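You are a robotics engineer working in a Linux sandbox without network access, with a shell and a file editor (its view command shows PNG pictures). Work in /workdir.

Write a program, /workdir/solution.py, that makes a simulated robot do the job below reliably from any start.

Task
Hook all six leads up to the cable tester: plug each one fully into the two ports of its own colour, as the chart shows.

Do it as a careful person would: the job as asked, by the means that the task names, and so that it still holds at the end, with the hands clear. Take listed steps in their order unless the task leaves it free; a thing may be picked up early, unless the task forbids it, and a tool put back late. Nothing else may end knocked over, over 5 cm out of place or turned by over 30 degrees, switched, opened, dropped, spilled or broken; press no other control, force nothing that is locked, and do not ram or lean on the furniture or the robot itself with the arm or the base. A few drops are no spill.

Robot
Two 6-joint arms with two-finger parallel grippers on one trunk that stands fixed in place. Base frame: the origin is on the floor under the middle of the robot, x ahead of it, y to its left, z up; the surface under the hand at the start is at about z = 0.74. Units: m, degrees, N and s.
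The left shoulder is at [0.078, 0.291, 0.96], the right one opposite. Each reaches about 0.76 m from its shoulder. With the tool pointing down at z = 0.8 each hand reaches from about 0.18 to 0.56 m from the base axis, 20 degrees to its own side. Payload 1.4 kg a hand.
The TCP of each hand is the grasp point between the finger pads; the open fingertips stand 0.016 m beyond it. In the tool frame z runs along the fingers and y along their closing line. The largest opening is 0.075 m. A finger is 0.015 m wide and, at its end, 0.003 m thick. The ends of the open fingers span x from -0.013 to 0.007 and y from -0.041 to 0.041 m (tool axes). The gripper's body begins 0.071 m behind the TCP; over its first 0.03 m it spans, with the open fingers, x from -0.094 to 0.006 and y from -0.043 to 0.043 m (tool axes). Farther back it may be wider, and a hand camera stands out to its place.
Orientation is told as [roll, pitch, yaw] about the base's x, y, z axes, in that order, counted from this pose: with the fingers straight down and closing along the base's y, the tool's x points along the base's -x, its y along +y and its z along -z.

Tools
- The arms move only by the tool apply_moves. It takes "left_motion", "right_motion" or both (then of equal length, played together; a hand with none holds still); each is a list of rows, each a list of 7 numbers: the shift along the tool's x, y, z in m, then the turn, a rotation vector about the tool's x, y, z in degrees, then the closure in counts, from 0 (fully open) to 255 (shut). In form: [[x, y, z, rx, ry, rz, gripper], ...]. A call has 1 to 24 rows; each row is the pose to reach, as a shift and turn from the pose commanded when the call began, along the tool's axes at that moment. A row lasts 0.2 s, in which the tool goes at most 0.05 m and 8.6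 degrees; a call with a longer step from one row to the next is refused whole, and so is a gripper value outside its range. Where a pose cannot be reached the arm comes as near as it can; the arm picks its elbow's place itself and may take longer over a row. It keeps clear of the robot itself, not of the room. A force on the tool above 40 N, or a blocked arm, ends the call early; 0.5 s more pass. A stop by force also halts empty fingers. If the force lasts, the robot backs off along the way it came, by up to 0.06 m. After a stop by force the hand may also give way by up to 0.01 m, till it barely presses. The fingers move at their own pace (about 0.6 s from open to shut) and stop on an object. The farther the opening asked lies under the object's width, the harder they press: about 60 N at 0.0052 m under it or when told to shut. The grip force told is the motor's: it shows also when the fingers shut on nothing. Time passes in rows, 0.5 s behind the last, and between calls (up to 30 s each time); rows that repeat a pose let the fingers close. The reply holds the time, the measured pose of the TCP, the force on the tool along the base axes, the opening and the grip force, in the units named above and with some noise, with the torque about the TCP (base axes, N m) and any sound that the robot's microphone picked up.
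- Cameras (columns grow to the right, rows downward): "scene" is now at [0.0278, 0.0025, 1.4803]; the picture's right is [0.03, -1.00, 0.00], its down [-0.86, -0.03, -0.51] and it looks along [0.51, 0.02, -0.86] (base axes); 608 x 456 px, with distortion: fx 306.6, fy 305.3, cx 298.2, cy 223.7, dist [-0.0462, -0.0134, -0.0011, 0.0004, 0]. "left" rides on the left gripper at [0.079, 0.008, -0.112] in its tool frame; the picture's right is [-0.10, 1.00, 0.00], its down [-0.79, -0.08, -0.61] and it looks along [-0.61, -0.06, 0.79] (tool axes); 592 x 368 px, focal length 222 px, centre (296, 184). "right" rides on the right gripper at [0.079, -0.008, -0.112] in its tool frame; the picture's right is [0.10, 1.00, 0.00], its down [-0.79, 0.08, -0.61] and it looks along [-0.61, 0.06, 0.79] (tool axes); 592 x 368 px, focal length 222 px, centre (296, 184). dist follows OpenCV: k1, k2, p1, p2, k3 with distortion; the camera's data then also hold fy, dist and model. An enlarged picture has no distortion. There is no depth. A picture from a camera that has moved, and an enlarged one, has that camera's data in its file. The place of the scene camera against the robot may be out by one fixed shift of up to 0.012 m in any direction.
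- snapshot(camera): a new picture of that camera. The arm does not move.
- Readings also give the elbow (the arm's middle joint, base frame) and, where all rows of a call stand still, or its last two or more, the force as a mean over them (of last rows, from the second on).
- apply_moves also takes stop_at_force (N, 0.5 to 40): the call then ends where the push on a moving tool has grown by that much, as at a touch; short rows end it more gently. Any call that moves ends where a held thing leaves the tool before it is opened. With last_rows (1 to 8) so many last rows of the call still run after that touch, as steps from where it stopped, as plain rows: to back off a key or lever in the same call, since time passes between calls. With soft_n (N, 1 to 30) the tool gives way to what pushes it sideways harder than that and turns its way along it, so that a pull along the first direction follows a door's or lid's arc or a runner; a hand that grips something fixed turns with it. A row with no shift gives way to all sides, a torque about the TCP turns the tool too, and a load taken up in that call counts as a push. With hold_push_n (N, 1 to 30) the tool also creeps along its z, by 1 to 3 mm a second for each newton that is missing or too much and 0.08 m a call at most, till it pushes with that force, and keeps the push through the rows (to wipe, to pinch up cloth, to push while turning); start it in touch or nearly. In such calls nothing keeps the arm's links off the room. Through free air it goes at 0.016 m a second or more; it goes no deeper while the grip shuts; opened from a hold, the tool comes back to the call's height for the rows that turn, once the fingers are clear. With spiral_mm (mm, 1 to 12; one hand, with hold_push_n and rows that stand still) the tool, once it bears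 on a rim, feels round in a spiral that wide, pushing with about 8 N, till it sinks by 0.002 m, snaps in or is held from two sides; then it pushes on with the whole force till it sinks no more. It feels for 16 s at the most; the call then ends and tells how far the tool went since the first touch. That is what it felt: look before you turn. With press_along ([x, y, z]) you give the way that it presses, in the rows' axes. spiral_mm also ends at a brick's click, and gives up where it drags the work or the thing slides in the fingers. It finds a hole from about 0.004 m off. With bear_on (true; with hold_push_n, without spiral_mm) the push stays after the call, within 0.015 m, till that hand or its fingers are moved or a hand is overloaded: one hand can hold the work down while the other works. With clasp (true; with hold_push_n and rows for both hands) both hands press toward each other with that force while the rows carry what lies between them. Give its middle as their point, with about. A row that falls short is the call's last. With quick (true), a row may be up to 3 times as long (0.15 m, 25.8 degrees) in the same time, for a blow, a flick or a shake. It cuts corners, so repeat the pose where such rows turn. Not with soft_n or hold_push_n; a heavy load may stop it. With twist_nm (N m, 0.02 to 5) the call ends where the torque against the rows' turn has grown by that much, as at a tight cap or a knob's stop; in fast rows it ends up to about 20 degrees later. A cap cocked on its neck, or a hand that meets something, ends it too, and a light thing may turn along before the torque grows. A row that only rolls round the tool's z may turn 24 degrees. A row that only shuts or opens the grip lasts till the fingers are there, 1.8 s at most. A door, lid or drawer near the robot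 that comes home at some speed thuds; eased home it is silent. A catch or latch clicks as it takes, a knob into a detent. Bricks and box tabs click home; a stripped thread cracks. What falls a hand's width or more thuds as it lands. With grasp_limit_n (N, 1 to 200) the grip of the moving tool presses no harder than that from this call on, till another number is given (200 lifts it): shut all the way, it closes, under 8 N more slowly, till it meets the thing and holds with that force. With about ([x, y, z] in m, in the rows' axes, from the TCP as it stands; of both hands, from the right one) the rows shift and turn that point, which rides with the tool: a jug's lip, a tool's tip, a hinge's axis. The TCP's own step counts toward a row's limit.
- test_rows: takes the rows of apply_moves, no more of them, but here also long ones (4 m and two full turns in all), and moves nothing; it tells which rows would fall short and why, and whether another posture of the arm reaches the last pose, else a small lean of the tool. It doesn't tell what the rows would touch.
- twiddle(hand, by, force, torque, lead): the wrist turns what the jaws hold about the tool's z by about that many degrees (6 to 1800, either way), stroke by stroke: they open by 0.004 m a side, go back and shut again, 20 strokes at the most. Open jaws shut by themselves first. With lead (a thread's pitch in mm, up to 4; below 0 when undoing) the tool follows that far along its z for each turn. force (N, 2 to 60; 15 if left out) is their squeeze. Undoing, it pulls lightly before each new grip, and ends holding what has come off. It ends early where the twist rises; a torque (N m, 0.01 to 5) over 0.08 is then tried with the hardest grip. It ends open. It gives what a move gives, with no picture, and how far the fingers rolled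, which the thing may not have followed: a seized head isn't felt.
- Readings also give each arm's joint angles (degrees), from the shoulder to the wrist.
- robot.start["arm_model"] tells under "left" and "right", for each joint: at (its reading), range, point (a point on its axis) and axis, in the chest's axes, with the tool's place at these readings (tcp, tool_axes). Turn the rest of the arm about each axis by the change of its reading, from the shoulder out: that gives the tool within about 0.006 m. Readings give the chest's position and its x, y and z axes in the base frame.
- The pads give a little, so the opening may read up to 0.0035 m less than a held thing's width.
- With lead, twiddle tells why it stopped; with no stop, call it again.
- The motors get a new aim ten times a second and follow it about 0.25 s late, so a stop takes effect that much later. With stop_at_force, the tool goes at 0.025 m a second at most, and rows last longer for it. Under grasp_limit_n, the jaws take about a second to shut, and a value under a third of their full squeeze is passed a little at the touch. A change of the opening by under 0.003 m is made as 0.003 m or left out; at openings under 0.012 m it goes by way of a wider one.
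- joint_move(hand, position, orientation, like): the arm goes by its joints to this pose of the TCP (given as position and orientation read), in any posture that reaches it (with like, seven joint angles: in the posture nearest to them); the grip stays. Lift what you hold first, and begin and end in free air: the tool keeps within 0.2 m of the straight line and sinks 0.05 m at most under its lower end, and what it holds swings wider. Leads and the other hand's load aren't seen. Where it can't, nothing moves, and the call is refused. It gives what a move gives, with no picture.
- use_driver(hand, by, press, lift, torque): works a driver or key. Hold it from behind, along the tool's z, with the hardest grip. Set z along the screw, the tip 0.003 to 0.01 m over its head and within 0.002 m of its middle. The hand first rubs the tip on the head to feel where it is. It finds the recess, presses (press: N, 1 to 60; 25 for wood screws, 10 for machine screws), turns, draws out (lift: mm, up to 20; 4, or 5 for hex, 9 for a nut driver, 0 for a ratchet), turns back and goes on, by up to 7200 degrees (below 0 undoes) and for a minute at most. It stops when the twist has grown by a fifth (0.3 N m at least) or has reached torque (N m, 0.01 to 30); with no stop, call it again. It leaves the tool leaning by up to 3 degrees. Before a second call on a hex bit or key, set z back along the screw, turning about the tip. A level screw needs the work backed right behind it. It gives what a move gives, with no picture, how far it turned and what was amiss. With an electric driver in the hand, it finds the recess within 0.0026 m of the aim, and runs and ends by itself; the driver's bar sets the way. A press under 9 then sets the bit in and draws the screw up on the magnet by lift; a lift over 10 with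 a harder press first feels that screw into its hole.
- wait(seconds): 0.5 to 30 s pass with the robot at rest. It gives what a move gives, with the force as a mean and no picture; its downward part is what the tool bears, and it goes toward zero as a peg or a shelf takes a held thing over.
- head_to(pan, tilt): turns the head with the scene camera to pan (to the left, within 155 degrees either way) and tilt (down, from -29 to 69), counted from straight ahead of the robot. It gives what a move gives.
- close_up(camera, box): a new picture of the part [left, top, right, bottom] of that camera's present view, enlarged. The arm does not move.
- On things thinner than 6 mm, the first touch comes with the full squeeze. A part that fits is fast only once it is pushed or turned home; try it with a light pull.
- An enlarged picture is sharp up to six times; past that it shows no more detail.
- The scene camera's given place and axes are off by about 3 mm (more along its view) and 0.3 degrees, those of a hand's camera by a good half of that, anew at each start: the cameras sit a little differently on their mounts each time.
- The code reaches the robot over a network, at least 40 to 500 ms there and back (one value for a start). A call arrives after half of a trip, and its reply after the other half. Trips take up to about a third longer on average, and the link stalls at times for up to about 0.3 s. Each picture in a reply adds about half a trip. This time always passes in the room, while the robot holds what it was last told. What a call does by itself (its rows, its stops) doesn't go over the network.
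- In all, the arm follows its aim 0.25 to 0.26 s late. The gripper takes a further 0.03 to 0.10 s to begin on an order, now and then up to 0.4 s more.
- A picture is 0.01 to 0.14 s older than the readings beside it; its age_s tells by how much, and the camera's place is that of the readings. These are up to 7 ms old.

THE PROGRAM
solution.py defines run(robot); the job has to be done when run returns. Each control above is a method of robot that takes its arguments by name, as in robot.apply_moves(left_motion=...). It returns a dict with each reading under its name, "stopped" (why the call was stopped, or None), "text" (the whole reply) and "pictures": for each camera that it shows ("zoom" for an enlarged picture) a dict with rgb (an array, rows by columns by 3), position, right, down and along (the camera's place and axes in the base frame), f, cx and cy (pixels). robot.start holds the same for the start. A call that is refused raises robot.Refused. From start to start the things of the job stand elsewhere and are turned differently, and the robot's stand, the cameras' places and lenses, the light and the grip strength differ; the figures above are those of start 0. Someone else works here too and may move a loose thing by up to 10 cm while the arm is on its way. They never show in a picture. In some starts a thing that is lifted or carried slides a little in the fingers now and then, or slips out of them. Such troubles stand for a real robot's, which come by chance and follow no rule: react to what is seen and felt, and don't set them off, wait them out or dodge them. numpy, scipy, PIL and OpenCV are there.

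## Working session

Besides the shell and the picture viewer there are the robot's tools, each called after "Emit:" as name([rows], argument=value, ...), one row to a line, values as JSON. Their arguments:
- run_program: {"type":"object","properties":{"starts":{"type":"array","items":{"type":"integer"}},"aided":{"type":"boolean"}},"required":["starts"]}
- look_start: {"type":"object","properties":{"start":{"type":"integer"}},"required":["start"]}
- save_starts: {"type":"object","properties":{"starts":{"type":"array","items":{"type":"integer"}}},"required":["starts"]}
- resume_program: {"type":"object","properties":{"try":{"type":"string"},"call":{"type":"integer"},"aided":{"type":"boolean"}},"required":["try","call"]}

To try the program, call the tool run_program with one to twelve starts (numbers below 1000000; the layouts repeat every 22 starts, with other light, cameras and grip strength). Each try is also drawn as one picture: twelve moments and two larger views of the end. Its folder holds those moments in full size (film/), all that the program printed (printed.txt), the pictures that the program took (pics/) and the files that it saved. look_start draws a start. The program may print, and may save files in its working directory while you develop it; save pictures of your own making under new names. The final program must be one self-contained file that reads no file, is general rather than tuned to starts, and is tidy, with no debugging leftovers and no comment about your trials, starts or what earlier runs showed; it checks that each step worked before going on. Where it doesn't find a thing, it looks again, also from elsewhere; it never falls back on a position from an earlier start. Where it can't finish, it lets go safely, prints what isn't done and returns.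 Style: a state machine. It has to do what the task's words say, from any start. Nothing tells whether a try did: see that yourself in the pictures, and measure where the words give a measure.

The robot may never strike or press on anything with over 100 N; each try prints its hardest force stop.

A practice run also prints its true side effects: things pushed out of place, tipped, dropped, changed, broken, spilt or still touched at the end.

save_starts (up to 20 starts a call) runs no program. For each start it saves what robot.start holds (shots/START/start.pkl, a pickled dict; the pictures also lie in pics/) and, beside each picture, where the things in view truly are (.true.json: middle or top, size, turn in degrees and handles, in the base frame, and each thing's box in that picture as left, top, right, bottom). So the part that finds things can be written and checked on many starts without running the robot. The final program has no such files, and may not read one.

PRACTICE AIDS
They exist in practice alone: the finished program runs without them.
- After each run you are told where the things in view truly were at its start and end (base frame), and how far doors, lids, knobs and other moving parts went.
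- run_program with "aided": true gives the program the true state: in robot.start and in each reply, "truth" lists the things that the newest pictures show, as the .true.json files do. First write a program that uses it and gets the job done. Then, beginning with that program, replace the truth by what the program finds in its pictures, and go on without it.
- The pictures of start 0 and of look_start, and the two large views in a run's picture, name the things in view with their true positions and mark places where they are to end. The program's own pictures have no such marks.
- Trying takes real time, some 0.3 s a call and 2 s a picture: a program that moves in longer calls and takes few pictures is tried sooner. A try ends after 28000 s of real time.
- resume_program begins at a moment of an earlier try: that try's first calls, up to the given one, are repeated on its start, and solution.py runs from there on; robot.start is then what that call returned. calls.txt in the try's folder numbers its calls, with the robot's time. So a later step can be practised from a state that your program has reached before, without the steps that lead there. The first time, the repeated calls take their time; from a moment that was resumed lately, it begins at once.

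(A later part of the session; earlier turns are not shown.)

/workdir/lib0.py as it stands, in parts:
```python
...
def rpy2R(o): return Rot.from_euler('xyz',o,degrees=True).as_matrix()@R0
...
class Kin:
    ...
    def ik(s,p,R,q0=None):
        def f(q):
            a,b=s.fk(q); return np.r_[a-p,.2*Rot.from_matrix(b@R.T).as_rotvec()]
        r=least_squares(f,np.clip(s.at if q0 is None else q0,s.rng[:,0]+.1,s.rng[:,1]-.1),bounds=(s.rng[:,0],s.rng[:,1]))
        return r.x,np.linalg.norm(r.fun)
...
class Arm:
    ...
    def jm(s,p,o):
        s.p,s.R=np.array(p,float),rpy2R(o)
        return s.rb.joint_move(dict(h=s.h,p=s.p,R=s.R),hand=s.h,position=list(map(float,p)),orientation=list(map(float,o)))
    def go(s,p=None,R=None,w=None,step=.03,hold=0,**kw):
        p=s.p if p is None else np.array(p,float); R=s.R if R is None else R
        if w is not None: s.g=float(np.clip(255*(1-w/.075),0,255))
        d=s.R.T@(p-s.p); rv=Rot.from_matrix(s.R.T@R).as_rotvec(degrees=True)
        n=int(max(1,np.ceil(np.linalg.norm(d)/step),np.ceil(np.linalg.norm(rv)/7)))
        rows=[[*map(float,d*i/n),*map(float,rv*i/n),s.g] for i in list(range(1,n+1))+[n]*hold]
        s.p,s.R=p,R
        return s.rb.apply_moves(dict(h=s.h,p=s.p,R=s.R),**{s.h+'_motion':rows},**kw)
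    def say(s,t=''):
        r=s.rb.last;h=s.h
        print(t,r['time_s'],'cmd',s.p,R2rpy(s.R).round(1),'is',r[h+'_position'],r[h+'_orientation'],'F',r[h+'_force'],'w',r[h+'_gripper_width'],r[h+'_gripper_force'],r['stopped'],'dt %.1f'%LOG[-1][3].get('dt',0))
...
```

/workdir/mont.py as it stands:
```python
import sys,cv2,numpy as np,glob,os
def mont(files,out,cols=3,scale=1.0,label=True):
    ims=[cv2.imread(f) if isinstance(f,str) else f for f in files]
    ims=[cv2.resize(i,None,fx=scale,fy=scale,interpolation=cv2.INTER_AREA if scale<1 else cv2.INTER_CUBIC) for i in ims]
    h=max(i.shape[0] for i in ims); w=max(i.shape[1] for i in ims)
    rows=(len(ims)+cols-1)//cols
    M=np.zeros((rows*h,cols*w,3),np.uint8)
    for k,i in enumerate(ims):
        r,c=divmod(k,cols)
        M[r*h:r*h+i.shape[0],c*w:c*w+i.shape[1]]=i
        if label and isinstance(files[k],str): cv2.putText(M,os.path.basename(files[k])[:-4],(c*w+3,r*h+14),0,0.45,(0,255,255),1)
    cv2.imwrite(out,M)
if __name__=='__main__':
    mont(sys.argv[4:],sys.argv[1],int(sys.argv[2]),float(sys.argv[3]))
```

Emit:
run_program(starts=[0], aided=true)

```text
start 0: the program ran to its end; ended at 97 s after 128 calls; force stops 0; side effects: none; picture: runs/004_start0/film.png
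truly, at the start (base frame, m): white lead middle [0.341, 0.076, 0.743]; white plug middle [0.49, 0.124, 0.747], turned -81.0 degrees; white plug middle [0.501, 0.073, 0.747], turned -87.0 degrees; yellow lead middle [0.359, 0.368, 0.742]; yellow plug middle [0.507, 0.377, 0.746], turned -97.0 degrees; yellow plug middle [0.501, 0.326, 0.746], turned -97.0 degrees; green lead middle [0.34, -0.122, 0.743]; green plug middle [0.485, -0.103, 0.746], turned -93.0 degrees; green plug middle [0.48, -0.154, 0.746], turned -96.0 degrees; blue lead middle [0.329, 0.268, 0.742]; blue plug middle [0.473, 0.241, 0.747], turned -111.0 degrees; blue plug middle [0.455, 0.192, 0.747], turned -111.0 degrees; red lead middle [0.324, 0.037, 0.743]; red plug middle [0.467, 0.021, 0.746], turned -109.0 degrees; red plug middle [0.457, -0.03, 0.746], turned -104.0 degrees; black lead middle [0.324, -0.186, 0.743]
truly, at the end (base frame, m): white lead middle [0.341, 0.076, 0.743]; white plug middle [0.49, 0.124, 0.747], turned -81.0 degrees; white plug middle [0.501, 0.073, 0.747], turned -87.0 degrees; yellow lead middle [0.359, 0.368, 0.742]; yellow plug middle [0.507, 0.377, 0.746], turned -97.0 degrees; yellow plug middle [0.501, 0.326, 0.746], turned -97.0 degrees; green lead middle [0.34, -0.122, 0.743]; green plug middle [0.485, -0.103, 0.746], turned -93.0 degrees; green plug middle [0.48, -0.154, 0.746], turned -96.0 degrees; blue lead middle [0.329, 0.268, 0.742]; blue plug middle [0.473, 0.241, 0.747], turned -111.0 degrees; blue plug middle [0.455, 0.192, 0.747], turned -111.0 degrees; red lead middle [0.324, 0.037, 0.743]; red plug middle [0.467, 0.021, 0.746], turned -109.0 degrees; red plug middle [0.457, -0.03, 0.746], turned -104.0 degrees; black lead middle [0.324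, -0.186, 0.743]
real 62.87706542015076
```

```bash
cd /workdir; python3 mont.py v/a.png 3 1 $(ls runs/004_start0/pics/*.png | tail -n +4 | sed -n '1,3p;7,9p;28,30p'); cat > an1.py <<'EOF'
from lib0 import *
LOG=pickle.load(open('runs/004_start0/log.pkl','rb'))
K={h:Kin(LOG[0][2],h) for h in ('left','right')}
np.set_printoptions(precision=2)
for i,(n,k,r,x) in enumerate(LOG[:-1]):
    if n=='apply_moves':
        h=x['h']; q=np.array(r[h+'_joint angles'])[J]
        qc,e=K[h].ik(x['p'],x['R'],q)
        s=''
        if LOG[i+1][0]=='snapshot':
            pic=LOG[i+1][2]['pictures'][h]; Rt=rpy2R(r[h+'_orientation'])
            s=(Rt.T@(pic['position']-r[h+'_position'])*1000).round(1)
        print(i,h[0],qc,(q-qc),((np.array(r[h+'_position'])-x['p'])*1000).round(1),r[h+'_force'],s)
print(LOG[3][2].keys())
EOF
python3 an1.py
```

```text
2 l [-10.47   8.95 131.5    9.6   88.18  -3.14] [ 0.07 -0.25  0.4  -1.1  -0.08 -0.56] [ 2.1 -0.1  0.9] [-3.3, -0.5, 0.1] [  80.     6.9 -112.3]
4 l [-13.59  23.02 134.49 -14.74  74.17 -19.74] [ 0.29 -0.12 -0.09  0.74  0.93  0.94] [-2.1 -0.7 -1.3] [0.5, -0.1, 2.8] [  79.2    7.5 -112.2]
6 l [ -9.04  31.85 117.97  -9.47  84.2   -6.95] [ 0.04  0.05 -0.17 -0.63 -0.5  -0.75] [ 3.5 -0.6  1.6] [-3.3, -1.0, 1.4] [  80.     7.2 -112.5]
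8 l [  0.48   8.85 131.29  11.78  78.98 -19.71] [-0.08  0.15  0.11 -0.88  0.52  0.41] [ 2.5  2.  -0.3] [2.8, 0.4, -0.7] [  79.7    6.9 -112.3]
10 l [ -1.81  22.46 135.38 -14.87  73.64 -20.48] [ 0.01 -0.56  0.12  1.37  0.66  0.68] [-4.5  0.5  0. ] [-1.5, -0.8, 1.9] [  79.6    7.7 -111.9]
12 l [  3.05  31.19 119.24 -10.39  91.95   2.33] [ 0.05 -0.19  0.16 -0.71 -0.35 -0.83] [ 2.3 -0.6  2. ] [-3.3, 0.6, 0.2] [  80.4    6.7 -112.5]
14 l [ 20.72  12.91 125.72  16.43 107.25  32.54] [-0.02  0.39  0.08 -1.23 -0.45 -0.94] [ 2.8 -2.  -1.2] [3.4, -1.6, -0.9] [  79.8    7.2 -112.4]
16 l [ 22.    25.96 127.99  -5.63 115.8   35.19] [-0.2  -0.46  0.21  0.93 -0.7  -0.59] [-3.8  0.9  0.1] [-0.8, 0.3, 2.0] [  79.6    7.  -111.9]
18 l [ 14.87  33.16 115.44  -7.65  99.49  11.5 ] [-0.07 -0.06  0.16  0.05  0.51  0.8 ] [-0.9  1.7 -0.6] [-3.0, 0.7, 1.5] [  79.9    7.1 -112.1]
20 l [ 31.97  18.79 117.79  18.76 107.63  33.42] [-0.17 -0.09  0.41 -0.76 -0.63 -1.02] [ 0.1 -0.4 -0.9] [0.0, 0.8, -2.9] [  80.1    7.2 -112.6]
22 l [ 32.26  30.37 120.18  -1.78 116.38  36.24] [-0.06 -0.37  0.02  0.88 -0.68 -0.64] [-2.5  0.7  0.3] [0.3, 0.7, 2.0] [  79.8    6.8 -112.1]
24 l [ 25.54  37.71 106.67  -1.51 106.08  20.1 ] [-0.04 -0.21  0.03  0.21  0.62  0.9 ] [0.4 1.1 1. ] [-2.9, 0.5, 1.4] [  79.3    7.3 -112.6]
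26 l [ 41.59  27.89 104.03  25.45 110.23  39.68] [-0.29  0.41  0.17 -0.85 -0.73 -0.78] [ 1.1 -0.5 -2.9] [1.3, -0.6, -2.1] [  79.9    6.8 -112.4]
28 l [ 42.63  41.36  98.3   20.4  125.42  57.95] [-0.13 -0.16  0.    0.5  -0.82 -0.85] [-2.2  0.7 -0.2] [-2.0, 3.8, 0.9] [  79.2    6.6 -112.3]
30 l [ 34.61  44.88  92.73   7.76 111.41  27.87] [-0.11 -0.38  0.67  0.14  0.69  0.43] [-1.4  4.1  0.3] [-3.6, 2.2, 1.8] [  79.2    6.9 -112.2]
32 l [ 49.09  41.75  80.28  44.2  116.91  61.57] [-0.09  0.15 -0.48 -0.4  -0.51 -0.67] [ 2.  -3.   0.8] [-3.1, 3.7, -1.2] [  79.8    7.5 -112.7]
34 l [ 43.66  40.96 102.39  -1.82 101.95  14.62] [ 0.14 -0.16 -0.29  1.22  0.75  0.98] [-1.2  1.4  1.1] [-0.3, -0.6, 1.6] [  79.6    7.5 -112. ]
36 l [ 41.22  53.86  75.12  18.77 115.05  33.86] [-0.12 -0.66  0.88 -1.17 -0.75 -1.06] [ 0.3 -1.3  2.8] [-4.8, 3.1, 0.7] [  80.     7.6 -112.5]
38 l [ 15.26  31.65 118.14  -8.79  99.73  11.8 ] [-0.26 -0.05  0.26  0.69  0.27  0.5 ] [-3.6  3.3 -2.5] [3.0, -1.7, -1.9] [  79.6    7.5 -112.1]
40 l [ 15.41  31.8  118.29  -8.49 100.03  12.1 ] [-0.21 -0.2   0.41  0.29 -0.13  0.1 ] [-3.   2.3 -1.6] [2.7, -0.6, -1.6] [  80.     7.3 -112.3]
42 l [ 15.56  31.95 118.44  -8.19 100.33  12.4 ] [-0.36 -0.25  0.36 -0.11 -0.33 -0.2 ] [-0.5  1.8  0.5] [-0.3, 0.6, -0.6] [  79.9    7.3 -112.2]
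44 l [ 15.71  32.1  118.59  -7.89 100.63  12.7 ] [-0.11 -0.3  -0.09 -0.31 -0.33 -0.4 ] [ 2.2 -0.8  2.7] [-2.4, 0.6, 1.5] [  79.7    7.5 -112.6]
46 l [ 15.86  32.25 118.74  -7.59 100.93  13.  ] [-0.06 -0.15 -0.04 -0.51 -0.53 -0.7 ] [ 2.6 -0.9  2.3] [-2.6, 1.9, 1.8] [  79.9    7.  -112.2]
48 l [ 16.01  32.4  118.89  -7.29 101.23  13.3 ] [-0.11 -0.1  -0.19 -0.61 -0.43 -0.8 ] [ 3.4 -1.1  2.8] [0.0, 1.3, 1.1] [  79.6    7.3 -112.3]
50 l [ 16.26  32.65 119.14  -6.79 101.73  13.8 ] [-0.16 -0.05 -0.14 -0.81 -0.63 -0.8 ] [ 4.2 -1.   2.1] [0.3, 0.4, 1.9] [  79.8    7.5 -112.7]
52 l [ 16.11  32.5  118.99  -7.09 101.43  13.5 ] [-0.21  0.1   0.01 -0.41 -0.33 -0.5 ] [1.4 0.5 0.3] [-2.8, 0.7, 0.2] [  79.4    7.2 -112.2]
54 l [ 15.96  32.35 118.84  -7.39 101.13  13.2 ] [-0.06  0.25 -0.34 -0.01 -0.03 -0.2 ] [ 1.8 -0.3  0.2] [-0.7, -0.2, 0.7] [  79.9    7.2 -111.9]
56 l [ 15.81  32.2  118.69  -7.69 100.83  12.9 ] [-0.11  0.3   0.01  0.29  0.27  0.1 ] [-1.7  1.4 -2.8] [2.7, -1.5, -1.6] [  79.6    7.3 -112.3]
58 l [ 15.66  32.05 118.54  -7.99 100.53  12.6 ] [-0.06  0.15  0.16  0.49  0.37  0.3 ] [-2.9  2.1 -2.7] [3.6, -2.2, -1.9] [  80.     7.2 -112.1]
60 l [ 15.51  31.9  118.39  -8.29 100.23  12.3 ] [-0.01  0.4  -0.09  0.79  0.47  0.6 ] [-3.   1.9 -3.5] [0.1, -0.2, -2.1] [  79.8    7.1 -112.1]
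62 l [ 15.36  31.75 118.24  -8.59  99.93  12.  ] [-0.06  0.35  0.06  0.59  0.27  0.6 ] [-3.1  1.7 -3.8] [2.9, -0.5, -1.1] [  79.8    7.  -112.4]
64 l [ 15.21  31.6  118.09  -8.89  99.63  11.7 ] [-0.01  0.4  -0.29  0.79  0.07  0.6 ] [-2.   0.6 -3. ] [1.7, -0.6, -0.6] [  79.8    6.7 -112.8]
66 l [ 15.06  31.45 117.94  -9.19  99.33  11.4 ] [ 0.04  0.45 -0.34  1.09  0.37  0.8 ] [-3.   0.8 -3.8] [0.2, -0.1, -2.2] [  79.8    7.9 -112. ]
68 l [ 14.86  31.25 117.74  -9.59  98.93  11.  ] [ 0.04  0.55 -0.34  1.09  0.37  0.5 ] [-2.9  1.4 -4.5] [0.3, -0.1, -3.0] [  79.8    7.3 -112.4]
70 l [ 14.66  31.05 117.54  -9.99  98.53  10.6 ] [-0.06  0.45 -0.04  0.49  0.37  0.4 ] [-2.3  1.6 -4.2] [2.6, -1.1, -1.5] [  79.6    7.1 -112.4]
72 l [ 14.46  30.85 117.34 -10.39  98.13  10.2 ] [ 0.04  0.65 -0.34  0.69  0.47  0.7 ] [-2.1  0.9 -4.6] [1.8, -1.2, -1.5] [  79.7    7.2 -112.4]
74 l [ 14.26  30.65 117.14 -10.79  97.73   9.8 ] [-0.06  0.55 -0.14  0.79  0.27  0.7 ] [-3.2  1.6 -5.2] [1.2, -0.5, -2.1] [  79.7    7.  -112.4]
76 l [ 14.46  30.85 117.34 -10.39  98.13  10.2 ] [-0.16  0.35 -0.04  0.19 -0.13  0.3 ] [-1.5  0.7 -2.9] [2.7, -1.3, -0.9] [  79.8    7.4 -112.3]
78 l [ 14.66  31.05 117.54  -9.99  98.53  10.6 ] [-0.06  0.15 -0.14 -0.11 -0.33 -0.  ] [ 0.6 -0.4 -0.4] [1.1, -0.4, 0.7] [  79.9    7.3 -112.5]
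80 l [ 14.86  31.25 117.74  -9.59  98.93  11.  ] [-0.16 -0.05 -0.14 -0.51 -0.53 -0.4 ] [ 2.7 -1.   1.9] [0.3, -0.5, 1.4] [  79.9    7.3 -112.3]
82 l [ 15.06  31.45 117.94  -9.19  99.33  11.4 ] [-0.06 -0.15  0.06 -0.81 -0.43 -0.5 ] [ 3.  -1.4  2.7] [-0.8, -0.2, 0.9] [  79.9    6.9 -112.3]
84 l [ 15.26  31.65 118.14  -8.79  99.73  11.8 ] [-0.06 -0.35 -0.04 -0.51 -0.43 -0.6 ] [ 2.6 -0.9  3.3] [-2.8, 1.1, 1.4] [  80.     7.1 -112.3]
86 l [ 15.26  31.65 118.14  -8.79  99.73  11.8 ] [-0.06 -0.35  0.06 -0.41 -0.33 -0.5 ] [ 2.3 -1.1  3.1] [-2.1, 0.9, 0.8] [  79.8    7.5 -112.3]
88 l [ 15.26  31.65 118.14  -8.79  99.73  11.8 ] [-0.06 -0.35  0.06 -0.41 -0.33 -0.5 ] [ 2.3 -1.1  3.1] [-1.6, 1.8, 0.6] [  79.8    7.5 -112.3]
92 l [ 20.55  -1.68 131.31  12.21 103.04  16.03] [-0.25  0.38 -0.31 -1.91 -0.64 -0.93] [ 7.9 -2.2  3.3] [2.8, -1.0, -0.6] 
95 r [ -2.65   8.59 131.64  11.37  79.9  -17.96] [ 0.25 -0.49  0.56 -0.97  0.7   0.66] [1.1 0.1 1.1] [-3.5, -0.2, -0.3] [  79.4   -8.1 -112.8]
97 r [  5.31  22.57 134.98 -13.93 107.93  22.69] [-0.01  0.03 -0.08  0.73 -0.53 -0.59] [-2.5  0.9 -1.5] [-3.1, -0.5, 2.1] [  78.7   -7.6 -112.6]
99 r [  0.01  31.11 119.38 -10.5   90.     0.01] [-0.11 -0.01 -0.18 -0.5   0.6   0.49] [ 3.4 -1.8  2.2] [-3.9, 0.4, 1.9] [  79.    -8.  -112.9]
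101 r [ 13.51   9.73 130.55   9.73  91.01   1.76] [-0.11  0.57 -0.35 -0.73 -0.41 -0.56] [ 4.1  0.9 -0.4] [2.1, 0.0, -1.2] [  79.    -7.8 -112.7]
103 r [ 17.98  24.31 131.59 -10.67 111.17  27.5 ] [-0.18 -0.41  0.41  0.67 -0.77 -0.7 ] [-4.1 -0.3 -0.7] [-2.3, -1.2, 2.2] [  78.9   -7.6 -112.6]
105 r [ 12.    32.43 116.85  -8.66  97.67   9.25] [ 0.   -0.43  0.55 -1.04  0.53  0.65] [ 1.7 -0.8  2.6] [-3.0, 0.7, 0.5] [  79.    -8.  -112.9]
107 r [ 26.17  14.91 123.9   11.43  93.99   6.95] [-0.07  0.19 -0.   -0.43  0.51  0.45] [ 1.9 -1.  -0.3] [2.0, 0.7, -2.0] [  78.9   -7.7 -112.7]
109 r [ 27.16  27.17 127.34 -11.74 105.81  19.73] [ 0.04 -0.17  0.16  0.94 -0.61 -0.63] [-4.2 -0.5 -1.7] [-2.9, -1.4, 2.1] [  78.8   -7.5 -112.5]
111 r [ 23.02  36.34 109.31  -3.34 104.55  18.03] [-0.02 -0.34  0.69 -1.26  0.35  0.37] [ 1.4 -0.5  1.7] [-3.5, -2.0, 1.2] [  79.3   -7.2 -112.9]
113 r [ 39.99  26.68 105.63  27.33 112.51  45.9 ] [-0.19  0.72  0.37 -1.23 -0.81 -0.7 ] [ 0.3  1.7 -5.5] [0.3, 0.3, -2.1] [  78.9   -7.9 -113. ]
115 r [ 38.6   34.77 112.38   1.08 115.71  35.03] [ 0.2  -0.27 -0.08  1.12 -0.41  0.77] [-3.7  1.5  0.2] [-0.5, 0.2, 1.4] [  78.5   -7.6 -112.6]
117 r [ 32.51  42.83  96.72   5.15 110.2   26.02] [-0.11 -0.53  0.68 -1.05  0.6   0.68] [ 2.2 -1.   3.3] [-4.2, -1.3, 0.6] [  79.1   -8.  -112.9]
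119 r [ 48.54  42.35  79.01  48.58 118.41  69.57] [-0.04 -0.35  0.69 -1.48 -0.71 -0.97] [0.6 3.1 0.2] [-2.9, -4.2, 0.6] [  79.    -8.1 -112.8]
121 r [ 47.88  49.03  83.71  28.86 126.16  60.62] [ 0.02 -0.03 -0.01  0.84 -0.76  0.58] [-3.3  0.3 -0.9] [-2.2, -2.3, 1.6] [  78.9   -7.8 -112.4]
123 r [ 40.35  52.38  78.03  16.98 114.58  33.05] [ 0.05 -0.18  0.27  0.62  0.92  0.75] [-1.4 -3.3  0.4] [-4.2, -5.1, 1.5] [  78.8   -8.1 -112.9]
125 r [ 23.58  34.87 111.98  -4.41 104.89  18.49] [-0.08  0.23  0.02  0.81  0.31  0.31] [-3.  -3.  -3.4] [2.8, 1.6, -1.7] [  79.    -7.8 -112.7]
127 r [ 30.96   4.3  124.7   15.26 109.3   24.68] [-0.36  0.3   0.   -1.76 -1.1  -0.98] [5.2 3.4 0.8] [3.9, 0.7, 0.6] 
dict_keys(['stopped', 'text', 'taken', 'truth', 'pictures'])
```

View /workdir/v/a.png

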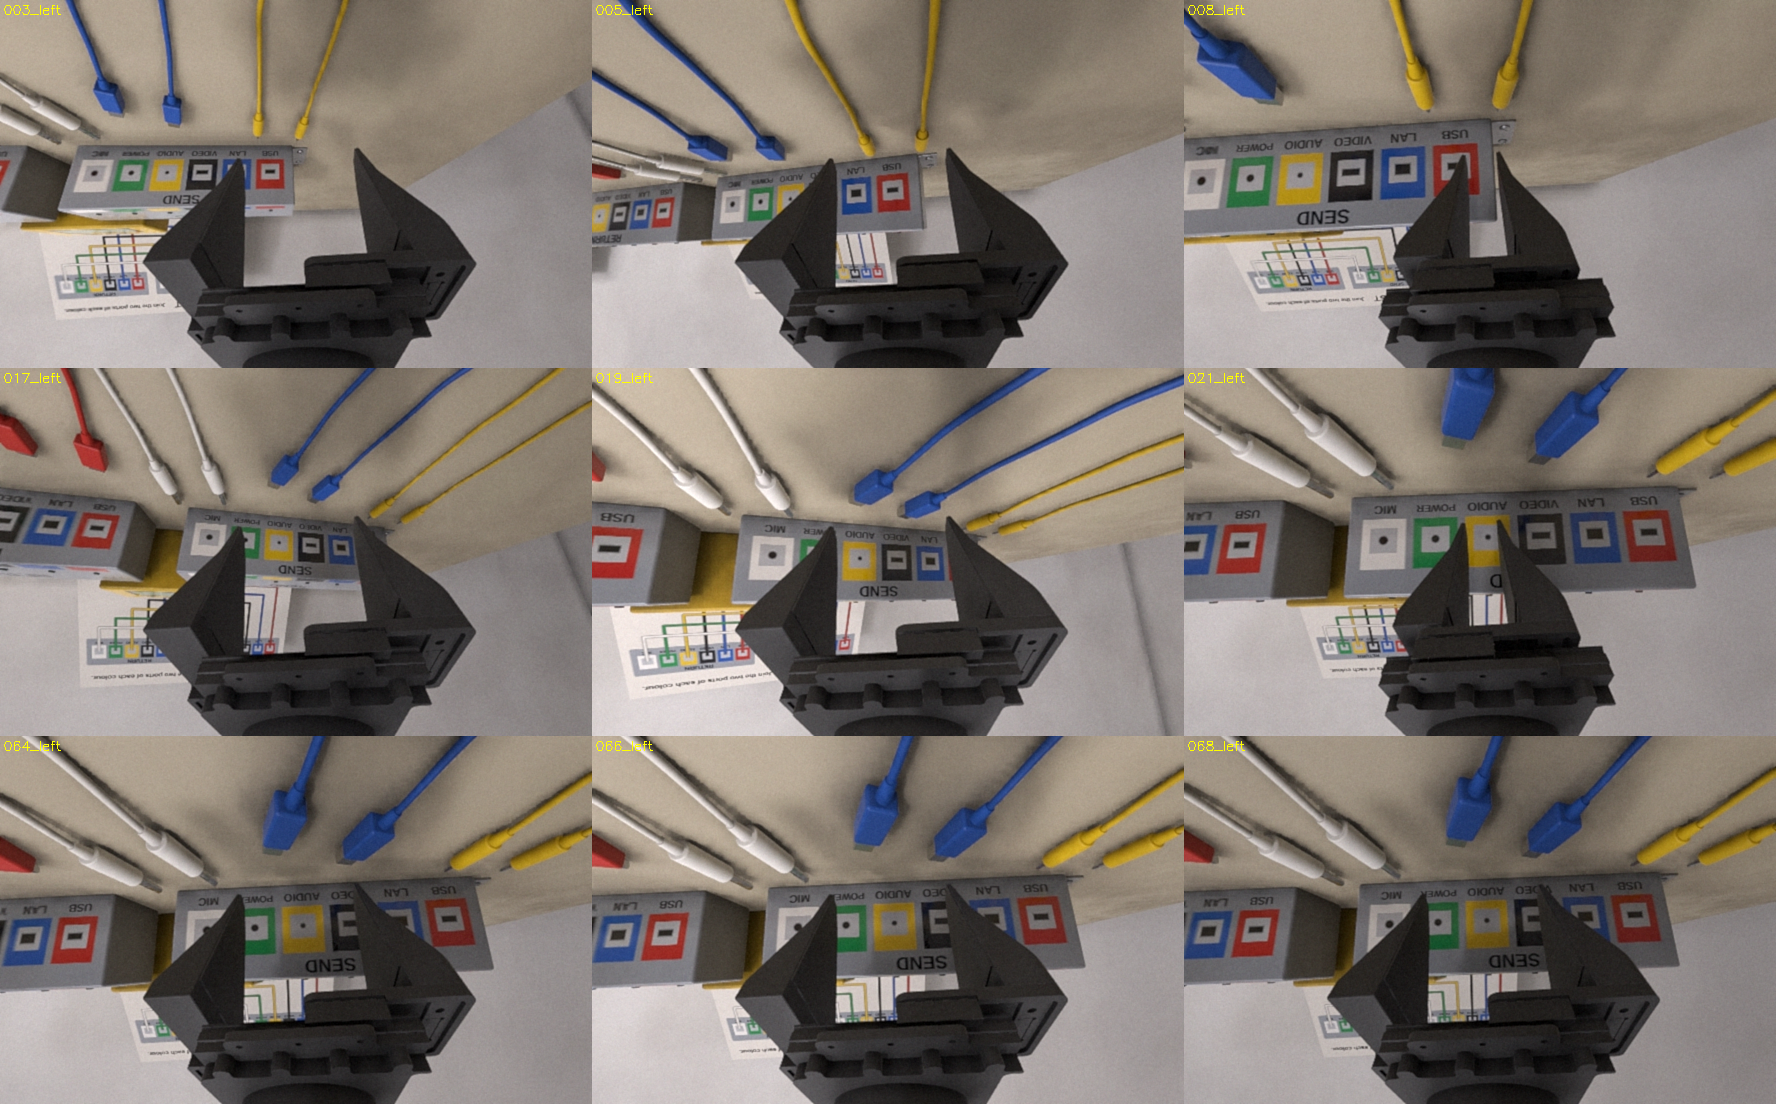

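```bash
cd /workdir && cat lib0.py - > solution.py <<'EOF'
def proj(p,X):
    d=np.array(X)-p['position']; z=d@p['along']
    return np.array([p['cx']+p['f']*(d@p['right'])/z,p['cy']+p['f']*(d@p['down'])/z])
def main(rb):
    L=Arm(rb,'left'); R=Arm(rb,'right')
    L.jm([.3,.5,1.0],[0,0,0])
    s=rb.snapshot(camera='scene')['pictures']['scene']
    for c in ([.504,.352],[.464,.216],[.495,.098],[.462,-.005],[.482,-.128],[.455,-.25]):
        u,v=proj(s,[*c,.746]); rb.close_up(camera='scene',box=[int(u-32),int(v-24),int(u+32),int(v+24)])
    L.jm([.42,.42,.86],[0,-40,0])
    for y in (.42,.33,.24):
        L.go([.51,y,.79],w=0,hold=2)
        rb.snapshot(camera='left'); rb.close_up(camera='left',box=[0,90,290,270])
    # plugs from above and from the side
    for A,cs in ((L,([.501,.326,-7],[.455,.192,-21],[.501,.073,3])),(R,([.467,.021,-19],[.485,-.103,-3],[.465,-.23,-28]))):
        if A is R: R.jm([.42,-.05,.9],[0,-20,0])
        for c in cs:
            sg=1 if A is L else -1
            yaw=c[2]-sg*80
            d=np.array([np.cos(np.radians(yaw)),np.sin(np.radians(yaw))])
            A.go([A.p[0]-.02,A.p[1],.88],w=.075)
            A.go([*(np.array(c[:2])-d*.0-[.02,0]),.88],rpy2R([0,-25,yaw]))
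            A.go([*(np.array(c[:2])-d*.0-[.02,0]),.775],hold=2); A.say()
            p=rb.snapshot(camera=A.h)['pictures'][A.h]
            u,v=proj(p,[*c[:2],.746]); rb.close_up(camera=A.h,box=[int(u-96),int(v-60),int(u+96),int(v+60)])
        A.go([.42,A.p[1],.9])
        A.jm([.3,.5*(1 if A is L else -1),1.0],[0,0,0])
EOF
```

```text
(no output)
```

Emit:
run_program(starts=[0], aided=true)

```text
start 0: the program ran to its end; ended at 49 s after 53 calls; force stops 0; side effects: none; picture: runs/005_start0/film.png
truly, at the start (base frame, m): white lead middle [0.341, 0.076, 0.743]; white plug middle [0.49, 0.124, 0.747], turned -81.0 degrees; white plug middle [0.501, 0.073, 0.747], turned -87.0 degrees; yellow lead middle [0.359, 0.368, 0.742]; yellow plug middle [0.507, 0.377, 0.746], turned -97.0 degrees; yellow plug middle [0.501, 0.326, 0.746], turned -97.0 degrees; green lead middle [0.34, -0.122, 0.743]; green plug middle [0.485, -0.103, 0.746], turned -93.0 degrees; green plug middle [0.48, -0.154, 0.746], turned -96.0 degrees; blue lead middle [0.329, 0.268, 0.742]; blue plug middle [0.473, 0.241, 0.747], turned -111.0 degrees; blue plug middle [0.455, 0.192, 0.747], turned -111.0 degrees; red lead middle [0.324, 0.037, 0.743]; red plug middle [0.467, 0.021, 0.746], turned -109.0 degrees; red plug middle [0.457, -0.03, 0.746], turned -104.0 degrees; black lead middle [0.324, -0.186, 0.743]
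truly, at the end (base frame, m): white lead middle [0.341, 0.076, 0.743]; white plug middle [0.49, 0.124, 0.747], turned -81.0 degrees; white plug middle [0.501, 0.073, 0.747], turned -87.0 degrees; yellow lead middle [0.359, 0.368, 0.742]; yellow plug middle [0.507, 0.377, 0.746], turned -97.0 degrees; yellow plug middle [0.501, 0.326, 0.746], turned -97.0 degrees; green lead middle [0.34, -0.122, 0.743]; green plug middle [0.485, -0.103, 0.746], turned -93.0 degrees; green plug middle [0.48, -0.154, 0.746], turned -96.0 degrees; blue lead middle [0.329, 0.268, 0.742]; blue plug middle [0.473, 0.241, 0.747], turned -111.0 degrees; blue plug middle [0.455, 0.192, 0.747], turned -111.0 degrees; red lead middle [0.324, 0.037, 0.743]; red plug middle [0.467, 0.021, 0.746], turned -109.0 degrees; red plug middle [0.457, -0.03, 0.746], turned -104.0 degrees; black lead middle [0.324, -0.186, 0.743]
 16.1 cmd [0.481 0.326 0.775] [  0. -25. -87.] is [0.4795, 0.3248, 0.7763] [-0.4, -25.4, -86.3] F [0.3, -0.9, 1.7] w 0.0749 0.1 None dt 0.9
 21.2 cmd [0.435 0.192 0.775] [   0.  -25. -101.] is [0.4353, 0.1921, 0.7752] [0.0, -25.3, -101.4] F [-0.6, -1.0, 1.5] w 0.0749 0.0 None dt 0.9
 26.2 cmd [0.481 0.073 0.775] [  0. -25. -77.] is [0.4802, 0.0728, 0.7769] [-0.2, -25.0, -77.3] F [-2.2, 1.5, 1.2] w 0.0749 0.0 None dt 0.9
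 36.1 cmd [0.447 0.021 0.775] [  0. -25.  61.] is [0.4464, 0.0198, 0.7764] [-0.3, -24.8, 60.6] F [0.7, 0.2, 0.9] w 0.0749 0.1 None dt 0.8
 41.2 cmd [ 0.465 -0.103  0.775] [ -0. -25.  77.] is [0.4644, -0.1046, 0.7776] [-0.1, -24.6, 76.5] F [-0.6, 0.6, 1.9] w 0.0749 0.1 None dt 0.9
 46.3 cmd [ 0.445 -0.23   0.775] [  0. -25.  52.] is [0.4455, -0.2294, 0.777] [0.3, -25.2, 52.4] F [0.2, -0.1, 1.4] w 0.0749 0.1 None dt 0.8
real 30.63110899925232
```

```bash
cd /workdir && Z=$(ls runs/005_start0/pics/*zoom.png); python3 mont.py v/a.png 3 1 $(echo "$Z" | head -6);  python3 mont.py v/b.png 3 1 $(echo "$Z" | tail -9)
```

```text
(no output)
```

View /workdir/v/a.png

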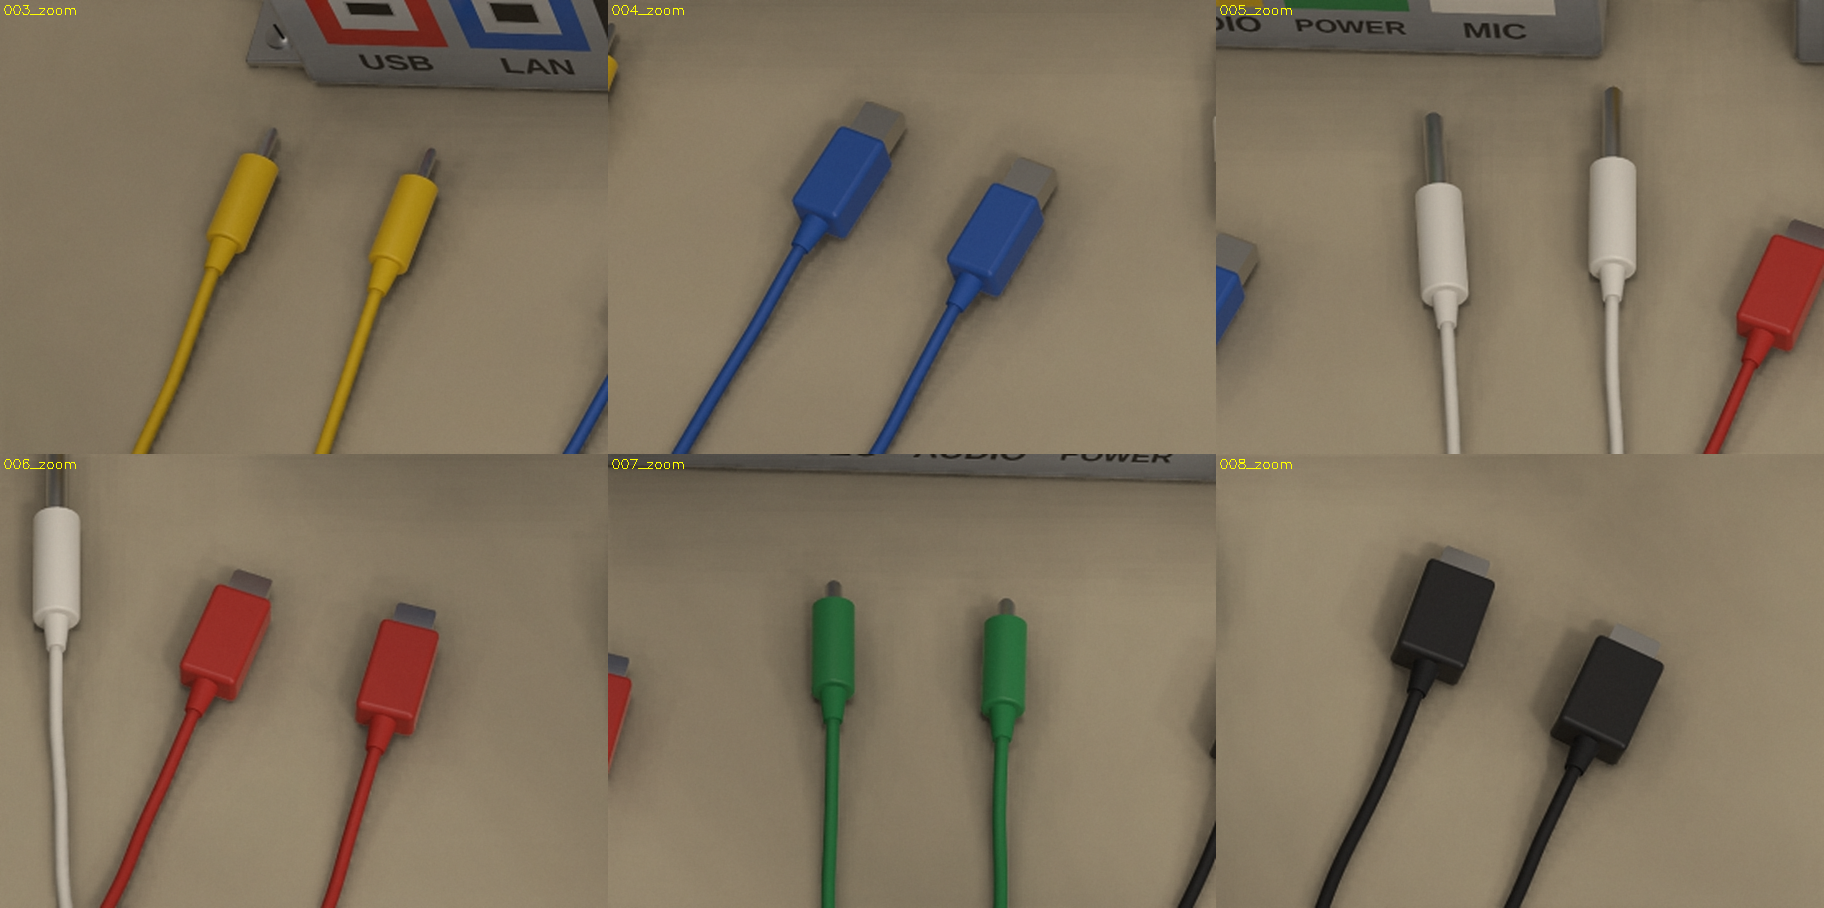

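View /workdir/v/b.png

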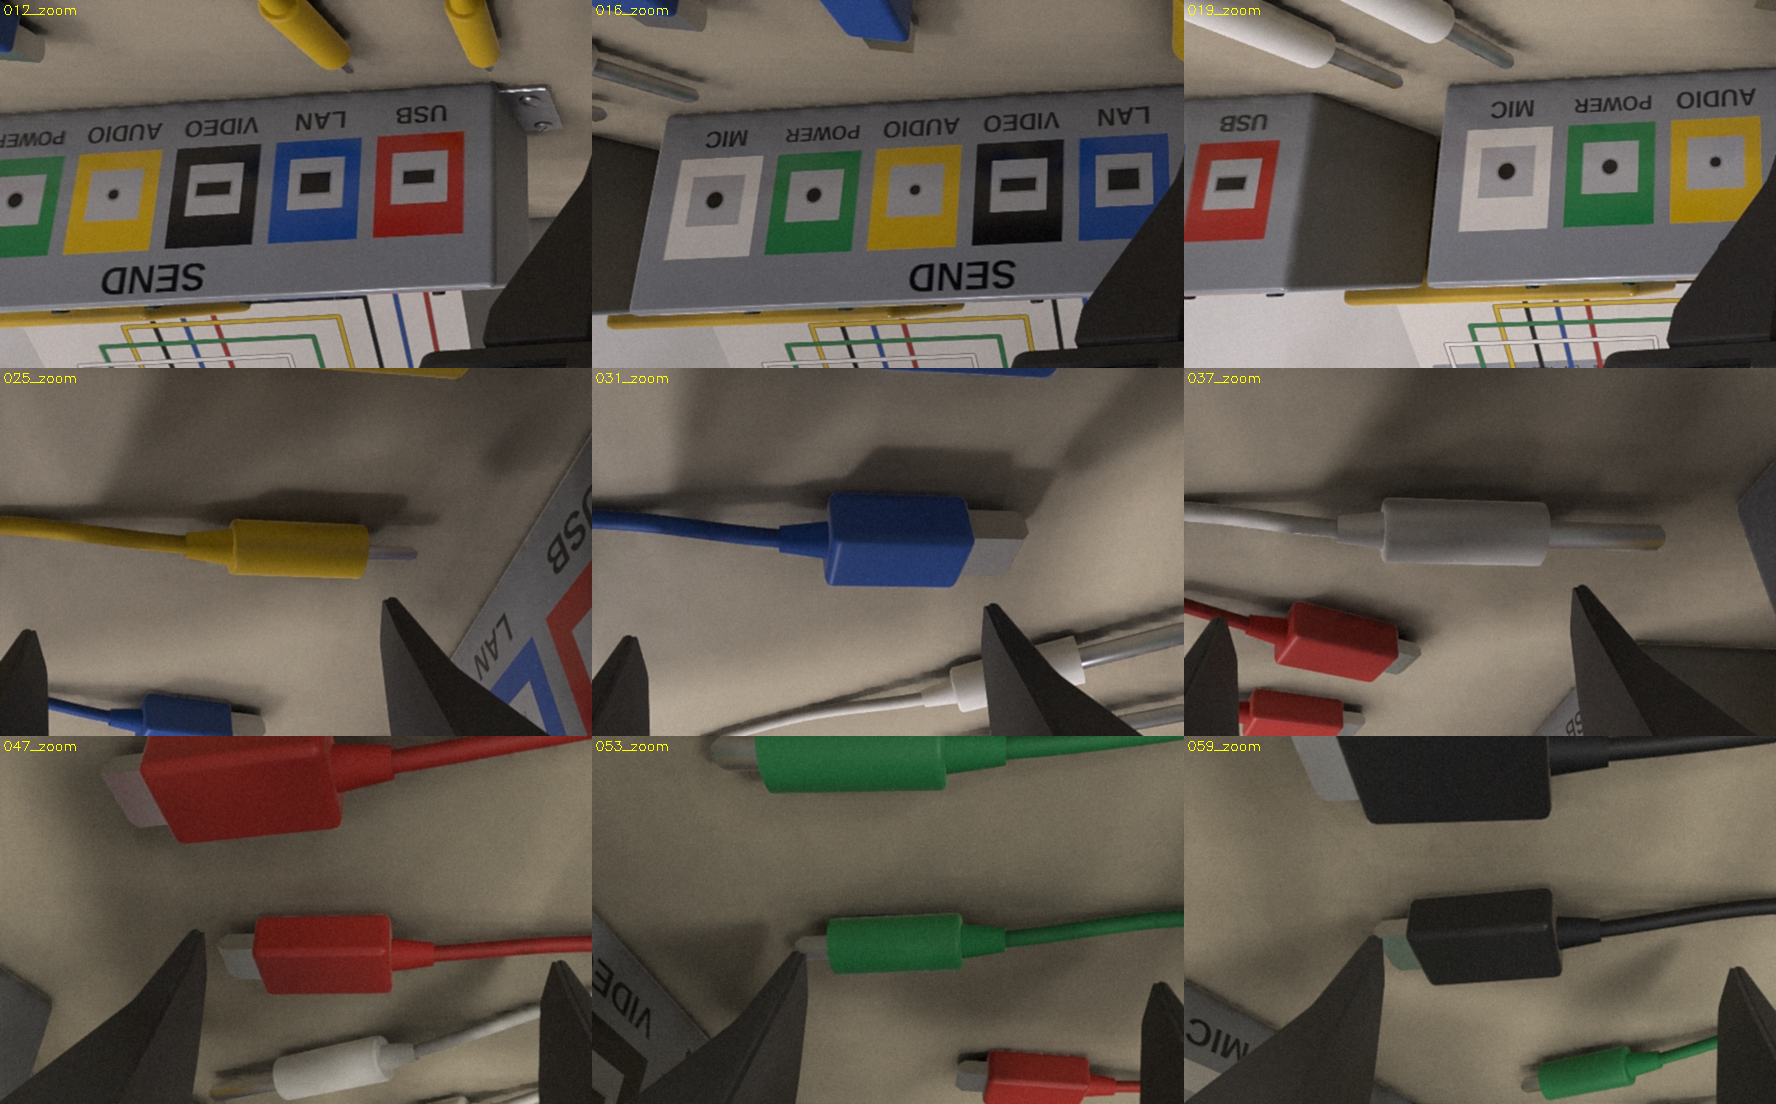

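```bash
cd /workdir && cat > geo1.py <<'EOF'
import pickle,numpy as np,cv2
from scipy.ndimage import map_coordinates
np.set_printoptions(precision=2,suppress=True,linewidth=200)
out=pickle.load(open('runs/002_start0/out.pkl','rb'))
Z=[o['pictures']['zoom'] for o in out[1:]]
def proj(p,X):
    d=np.array(X)-p['position']; z=d@p['along']
    return p['cx']+p['f']*(d@p['right'])/z,p['cy']+p['f']*(d@p['down'])/z
def samp(p,X):
    u,v=proj(p,X); return np.stack([map_coordinates(p['rgb'][:,:,c].astype(float),[v-.5,u-.5],order=1) for c in range(3)],-1)
def edges(t,prof,th=2.0):
    g=np.linalg.norm(np.gradient(prof,axis=0),axis=1)
    k=[i for i in range(5,len(g)-5) if g[i]>th and g[i]==g[i-5:i+6].max()]
    return np.array([ (t[i-5:i+6]*g[i-5:i+6]**2).sum()/(g[i-5:i+6]**2).sum() for i in k])
for i in range(6):
    p=Z[6] if i<3 else Z[7]
    yc=.0169-.031-.04524*i
    t=np.arange(-24,24,.1)
    for dz in (0,7):
        X=np.stack(np.broadcast_arrays(.5648,yc+t[:,None]/1000*1.0053,.7798+(dz+np.linspace(-.7,.7,5)[None])/1000),-1)
        print(i,'y',dz,edges(t,samp(p,X).mean(1)))
    t=np.arange(-24,32,.1)
    X=np.stack(np.broadcast_arrays(.5648,yc+np.linspace(-.7,.7,5)[None]/1000,.7798+t[:,None]/1000*1.0053),-1)
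    print(i,'z',edges(t,samp(p,X).mean(1),1.5))
LOG=pickle.load(open('runs/005_start0/log.pkl','rb'))
Z=[l[2]['pictures']['zoom'] for l in LOG if l[0]=='close_up']
ims=[]
for p,(x,y,a,z) in zip(Z,[(.501,.326,-7,.746),(.455,.192,-21,.754),(.501,.073,3,.747),(.467,.021,-19,.752),(.485,-.103,-3,.7465),(.466,-.232,-28,.752)]):
    a=np.radians(a); e=np.array([np.cos(a),np.sin(a),0]); n=np.array([-e[1],e[0],0])
    s,t=np.meshgrid(np.arange(-45,45,.1),np.arange(18,-18,-.1))
    im=samp(p,np.array([x+.008,y-.002,z])+s[...,None]/1000*e*1.0053+t[...,None]/1000*n*1.0053)
    im=np.ascontiguousarray(np.clip(im*1.3,0,255).astype(np.uint8)[:,:,::-1])
    for k in range(0,900,50):
        for j in range(30,360,50): cv2.circle(im,(k,j),1,(255,0,255),-1)
    ims.append(im)
import mont; mont.mont(ims,'v/a.png',2)
EOF
python3 geo1.py
```

```text
0 y 0 [-18.91 -11.85  -6.63   6.57  12.1   19.34]
0 y 7 [-18.91 -11.93  12.17  19.31]
0 z [-18.91 -11.9  -10.97  -3.46   2.54  11.58  25.11]
1 y 0 [-18.9  -11.91  -7.25  -6.48   6.51  12.26  19.28]
1 y 7 [-19.03 -11.86  12.23  19.24]
1 z [-18.99 -10.61  -4.83   3.08   4.31  11.35  25.28]
2 y 0 [-18.96 -11.9   -7.65   7.59  12.22  19.25]
2 y 7 [-18.97 -11.93  12.14  19.24]
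2 z [-18.88 -10.85  -3.24   2.83  11.5   12.75  25.14]
3 y 0 [-19.29 -12.2   -2.46   1.91  11.96  18.99]
3 y 7 [-19.3  -12.24  11.89  19.  ]
3 z [-18.97 -10.93  -2.52   1.81  11.46  25.21]
4 y 0 [-19.39 -12.3   -3.66   2.94  11.81  18.92]
4 y 7 [-19.38 -12.31  11.83  18.88]
4 z [-18.94 -12.03 -10.84  -3.58   3.    11.26  25.16]
5 y 0 [-19.47 -12.38  -4.14   3.27  11.72  18.82]
5 y 7 [-19.48 -12.4   11.74  18.8 ]
5 z [-18.91 -10.65  -4.02   2.2    3.48  11.4   25.25]
```

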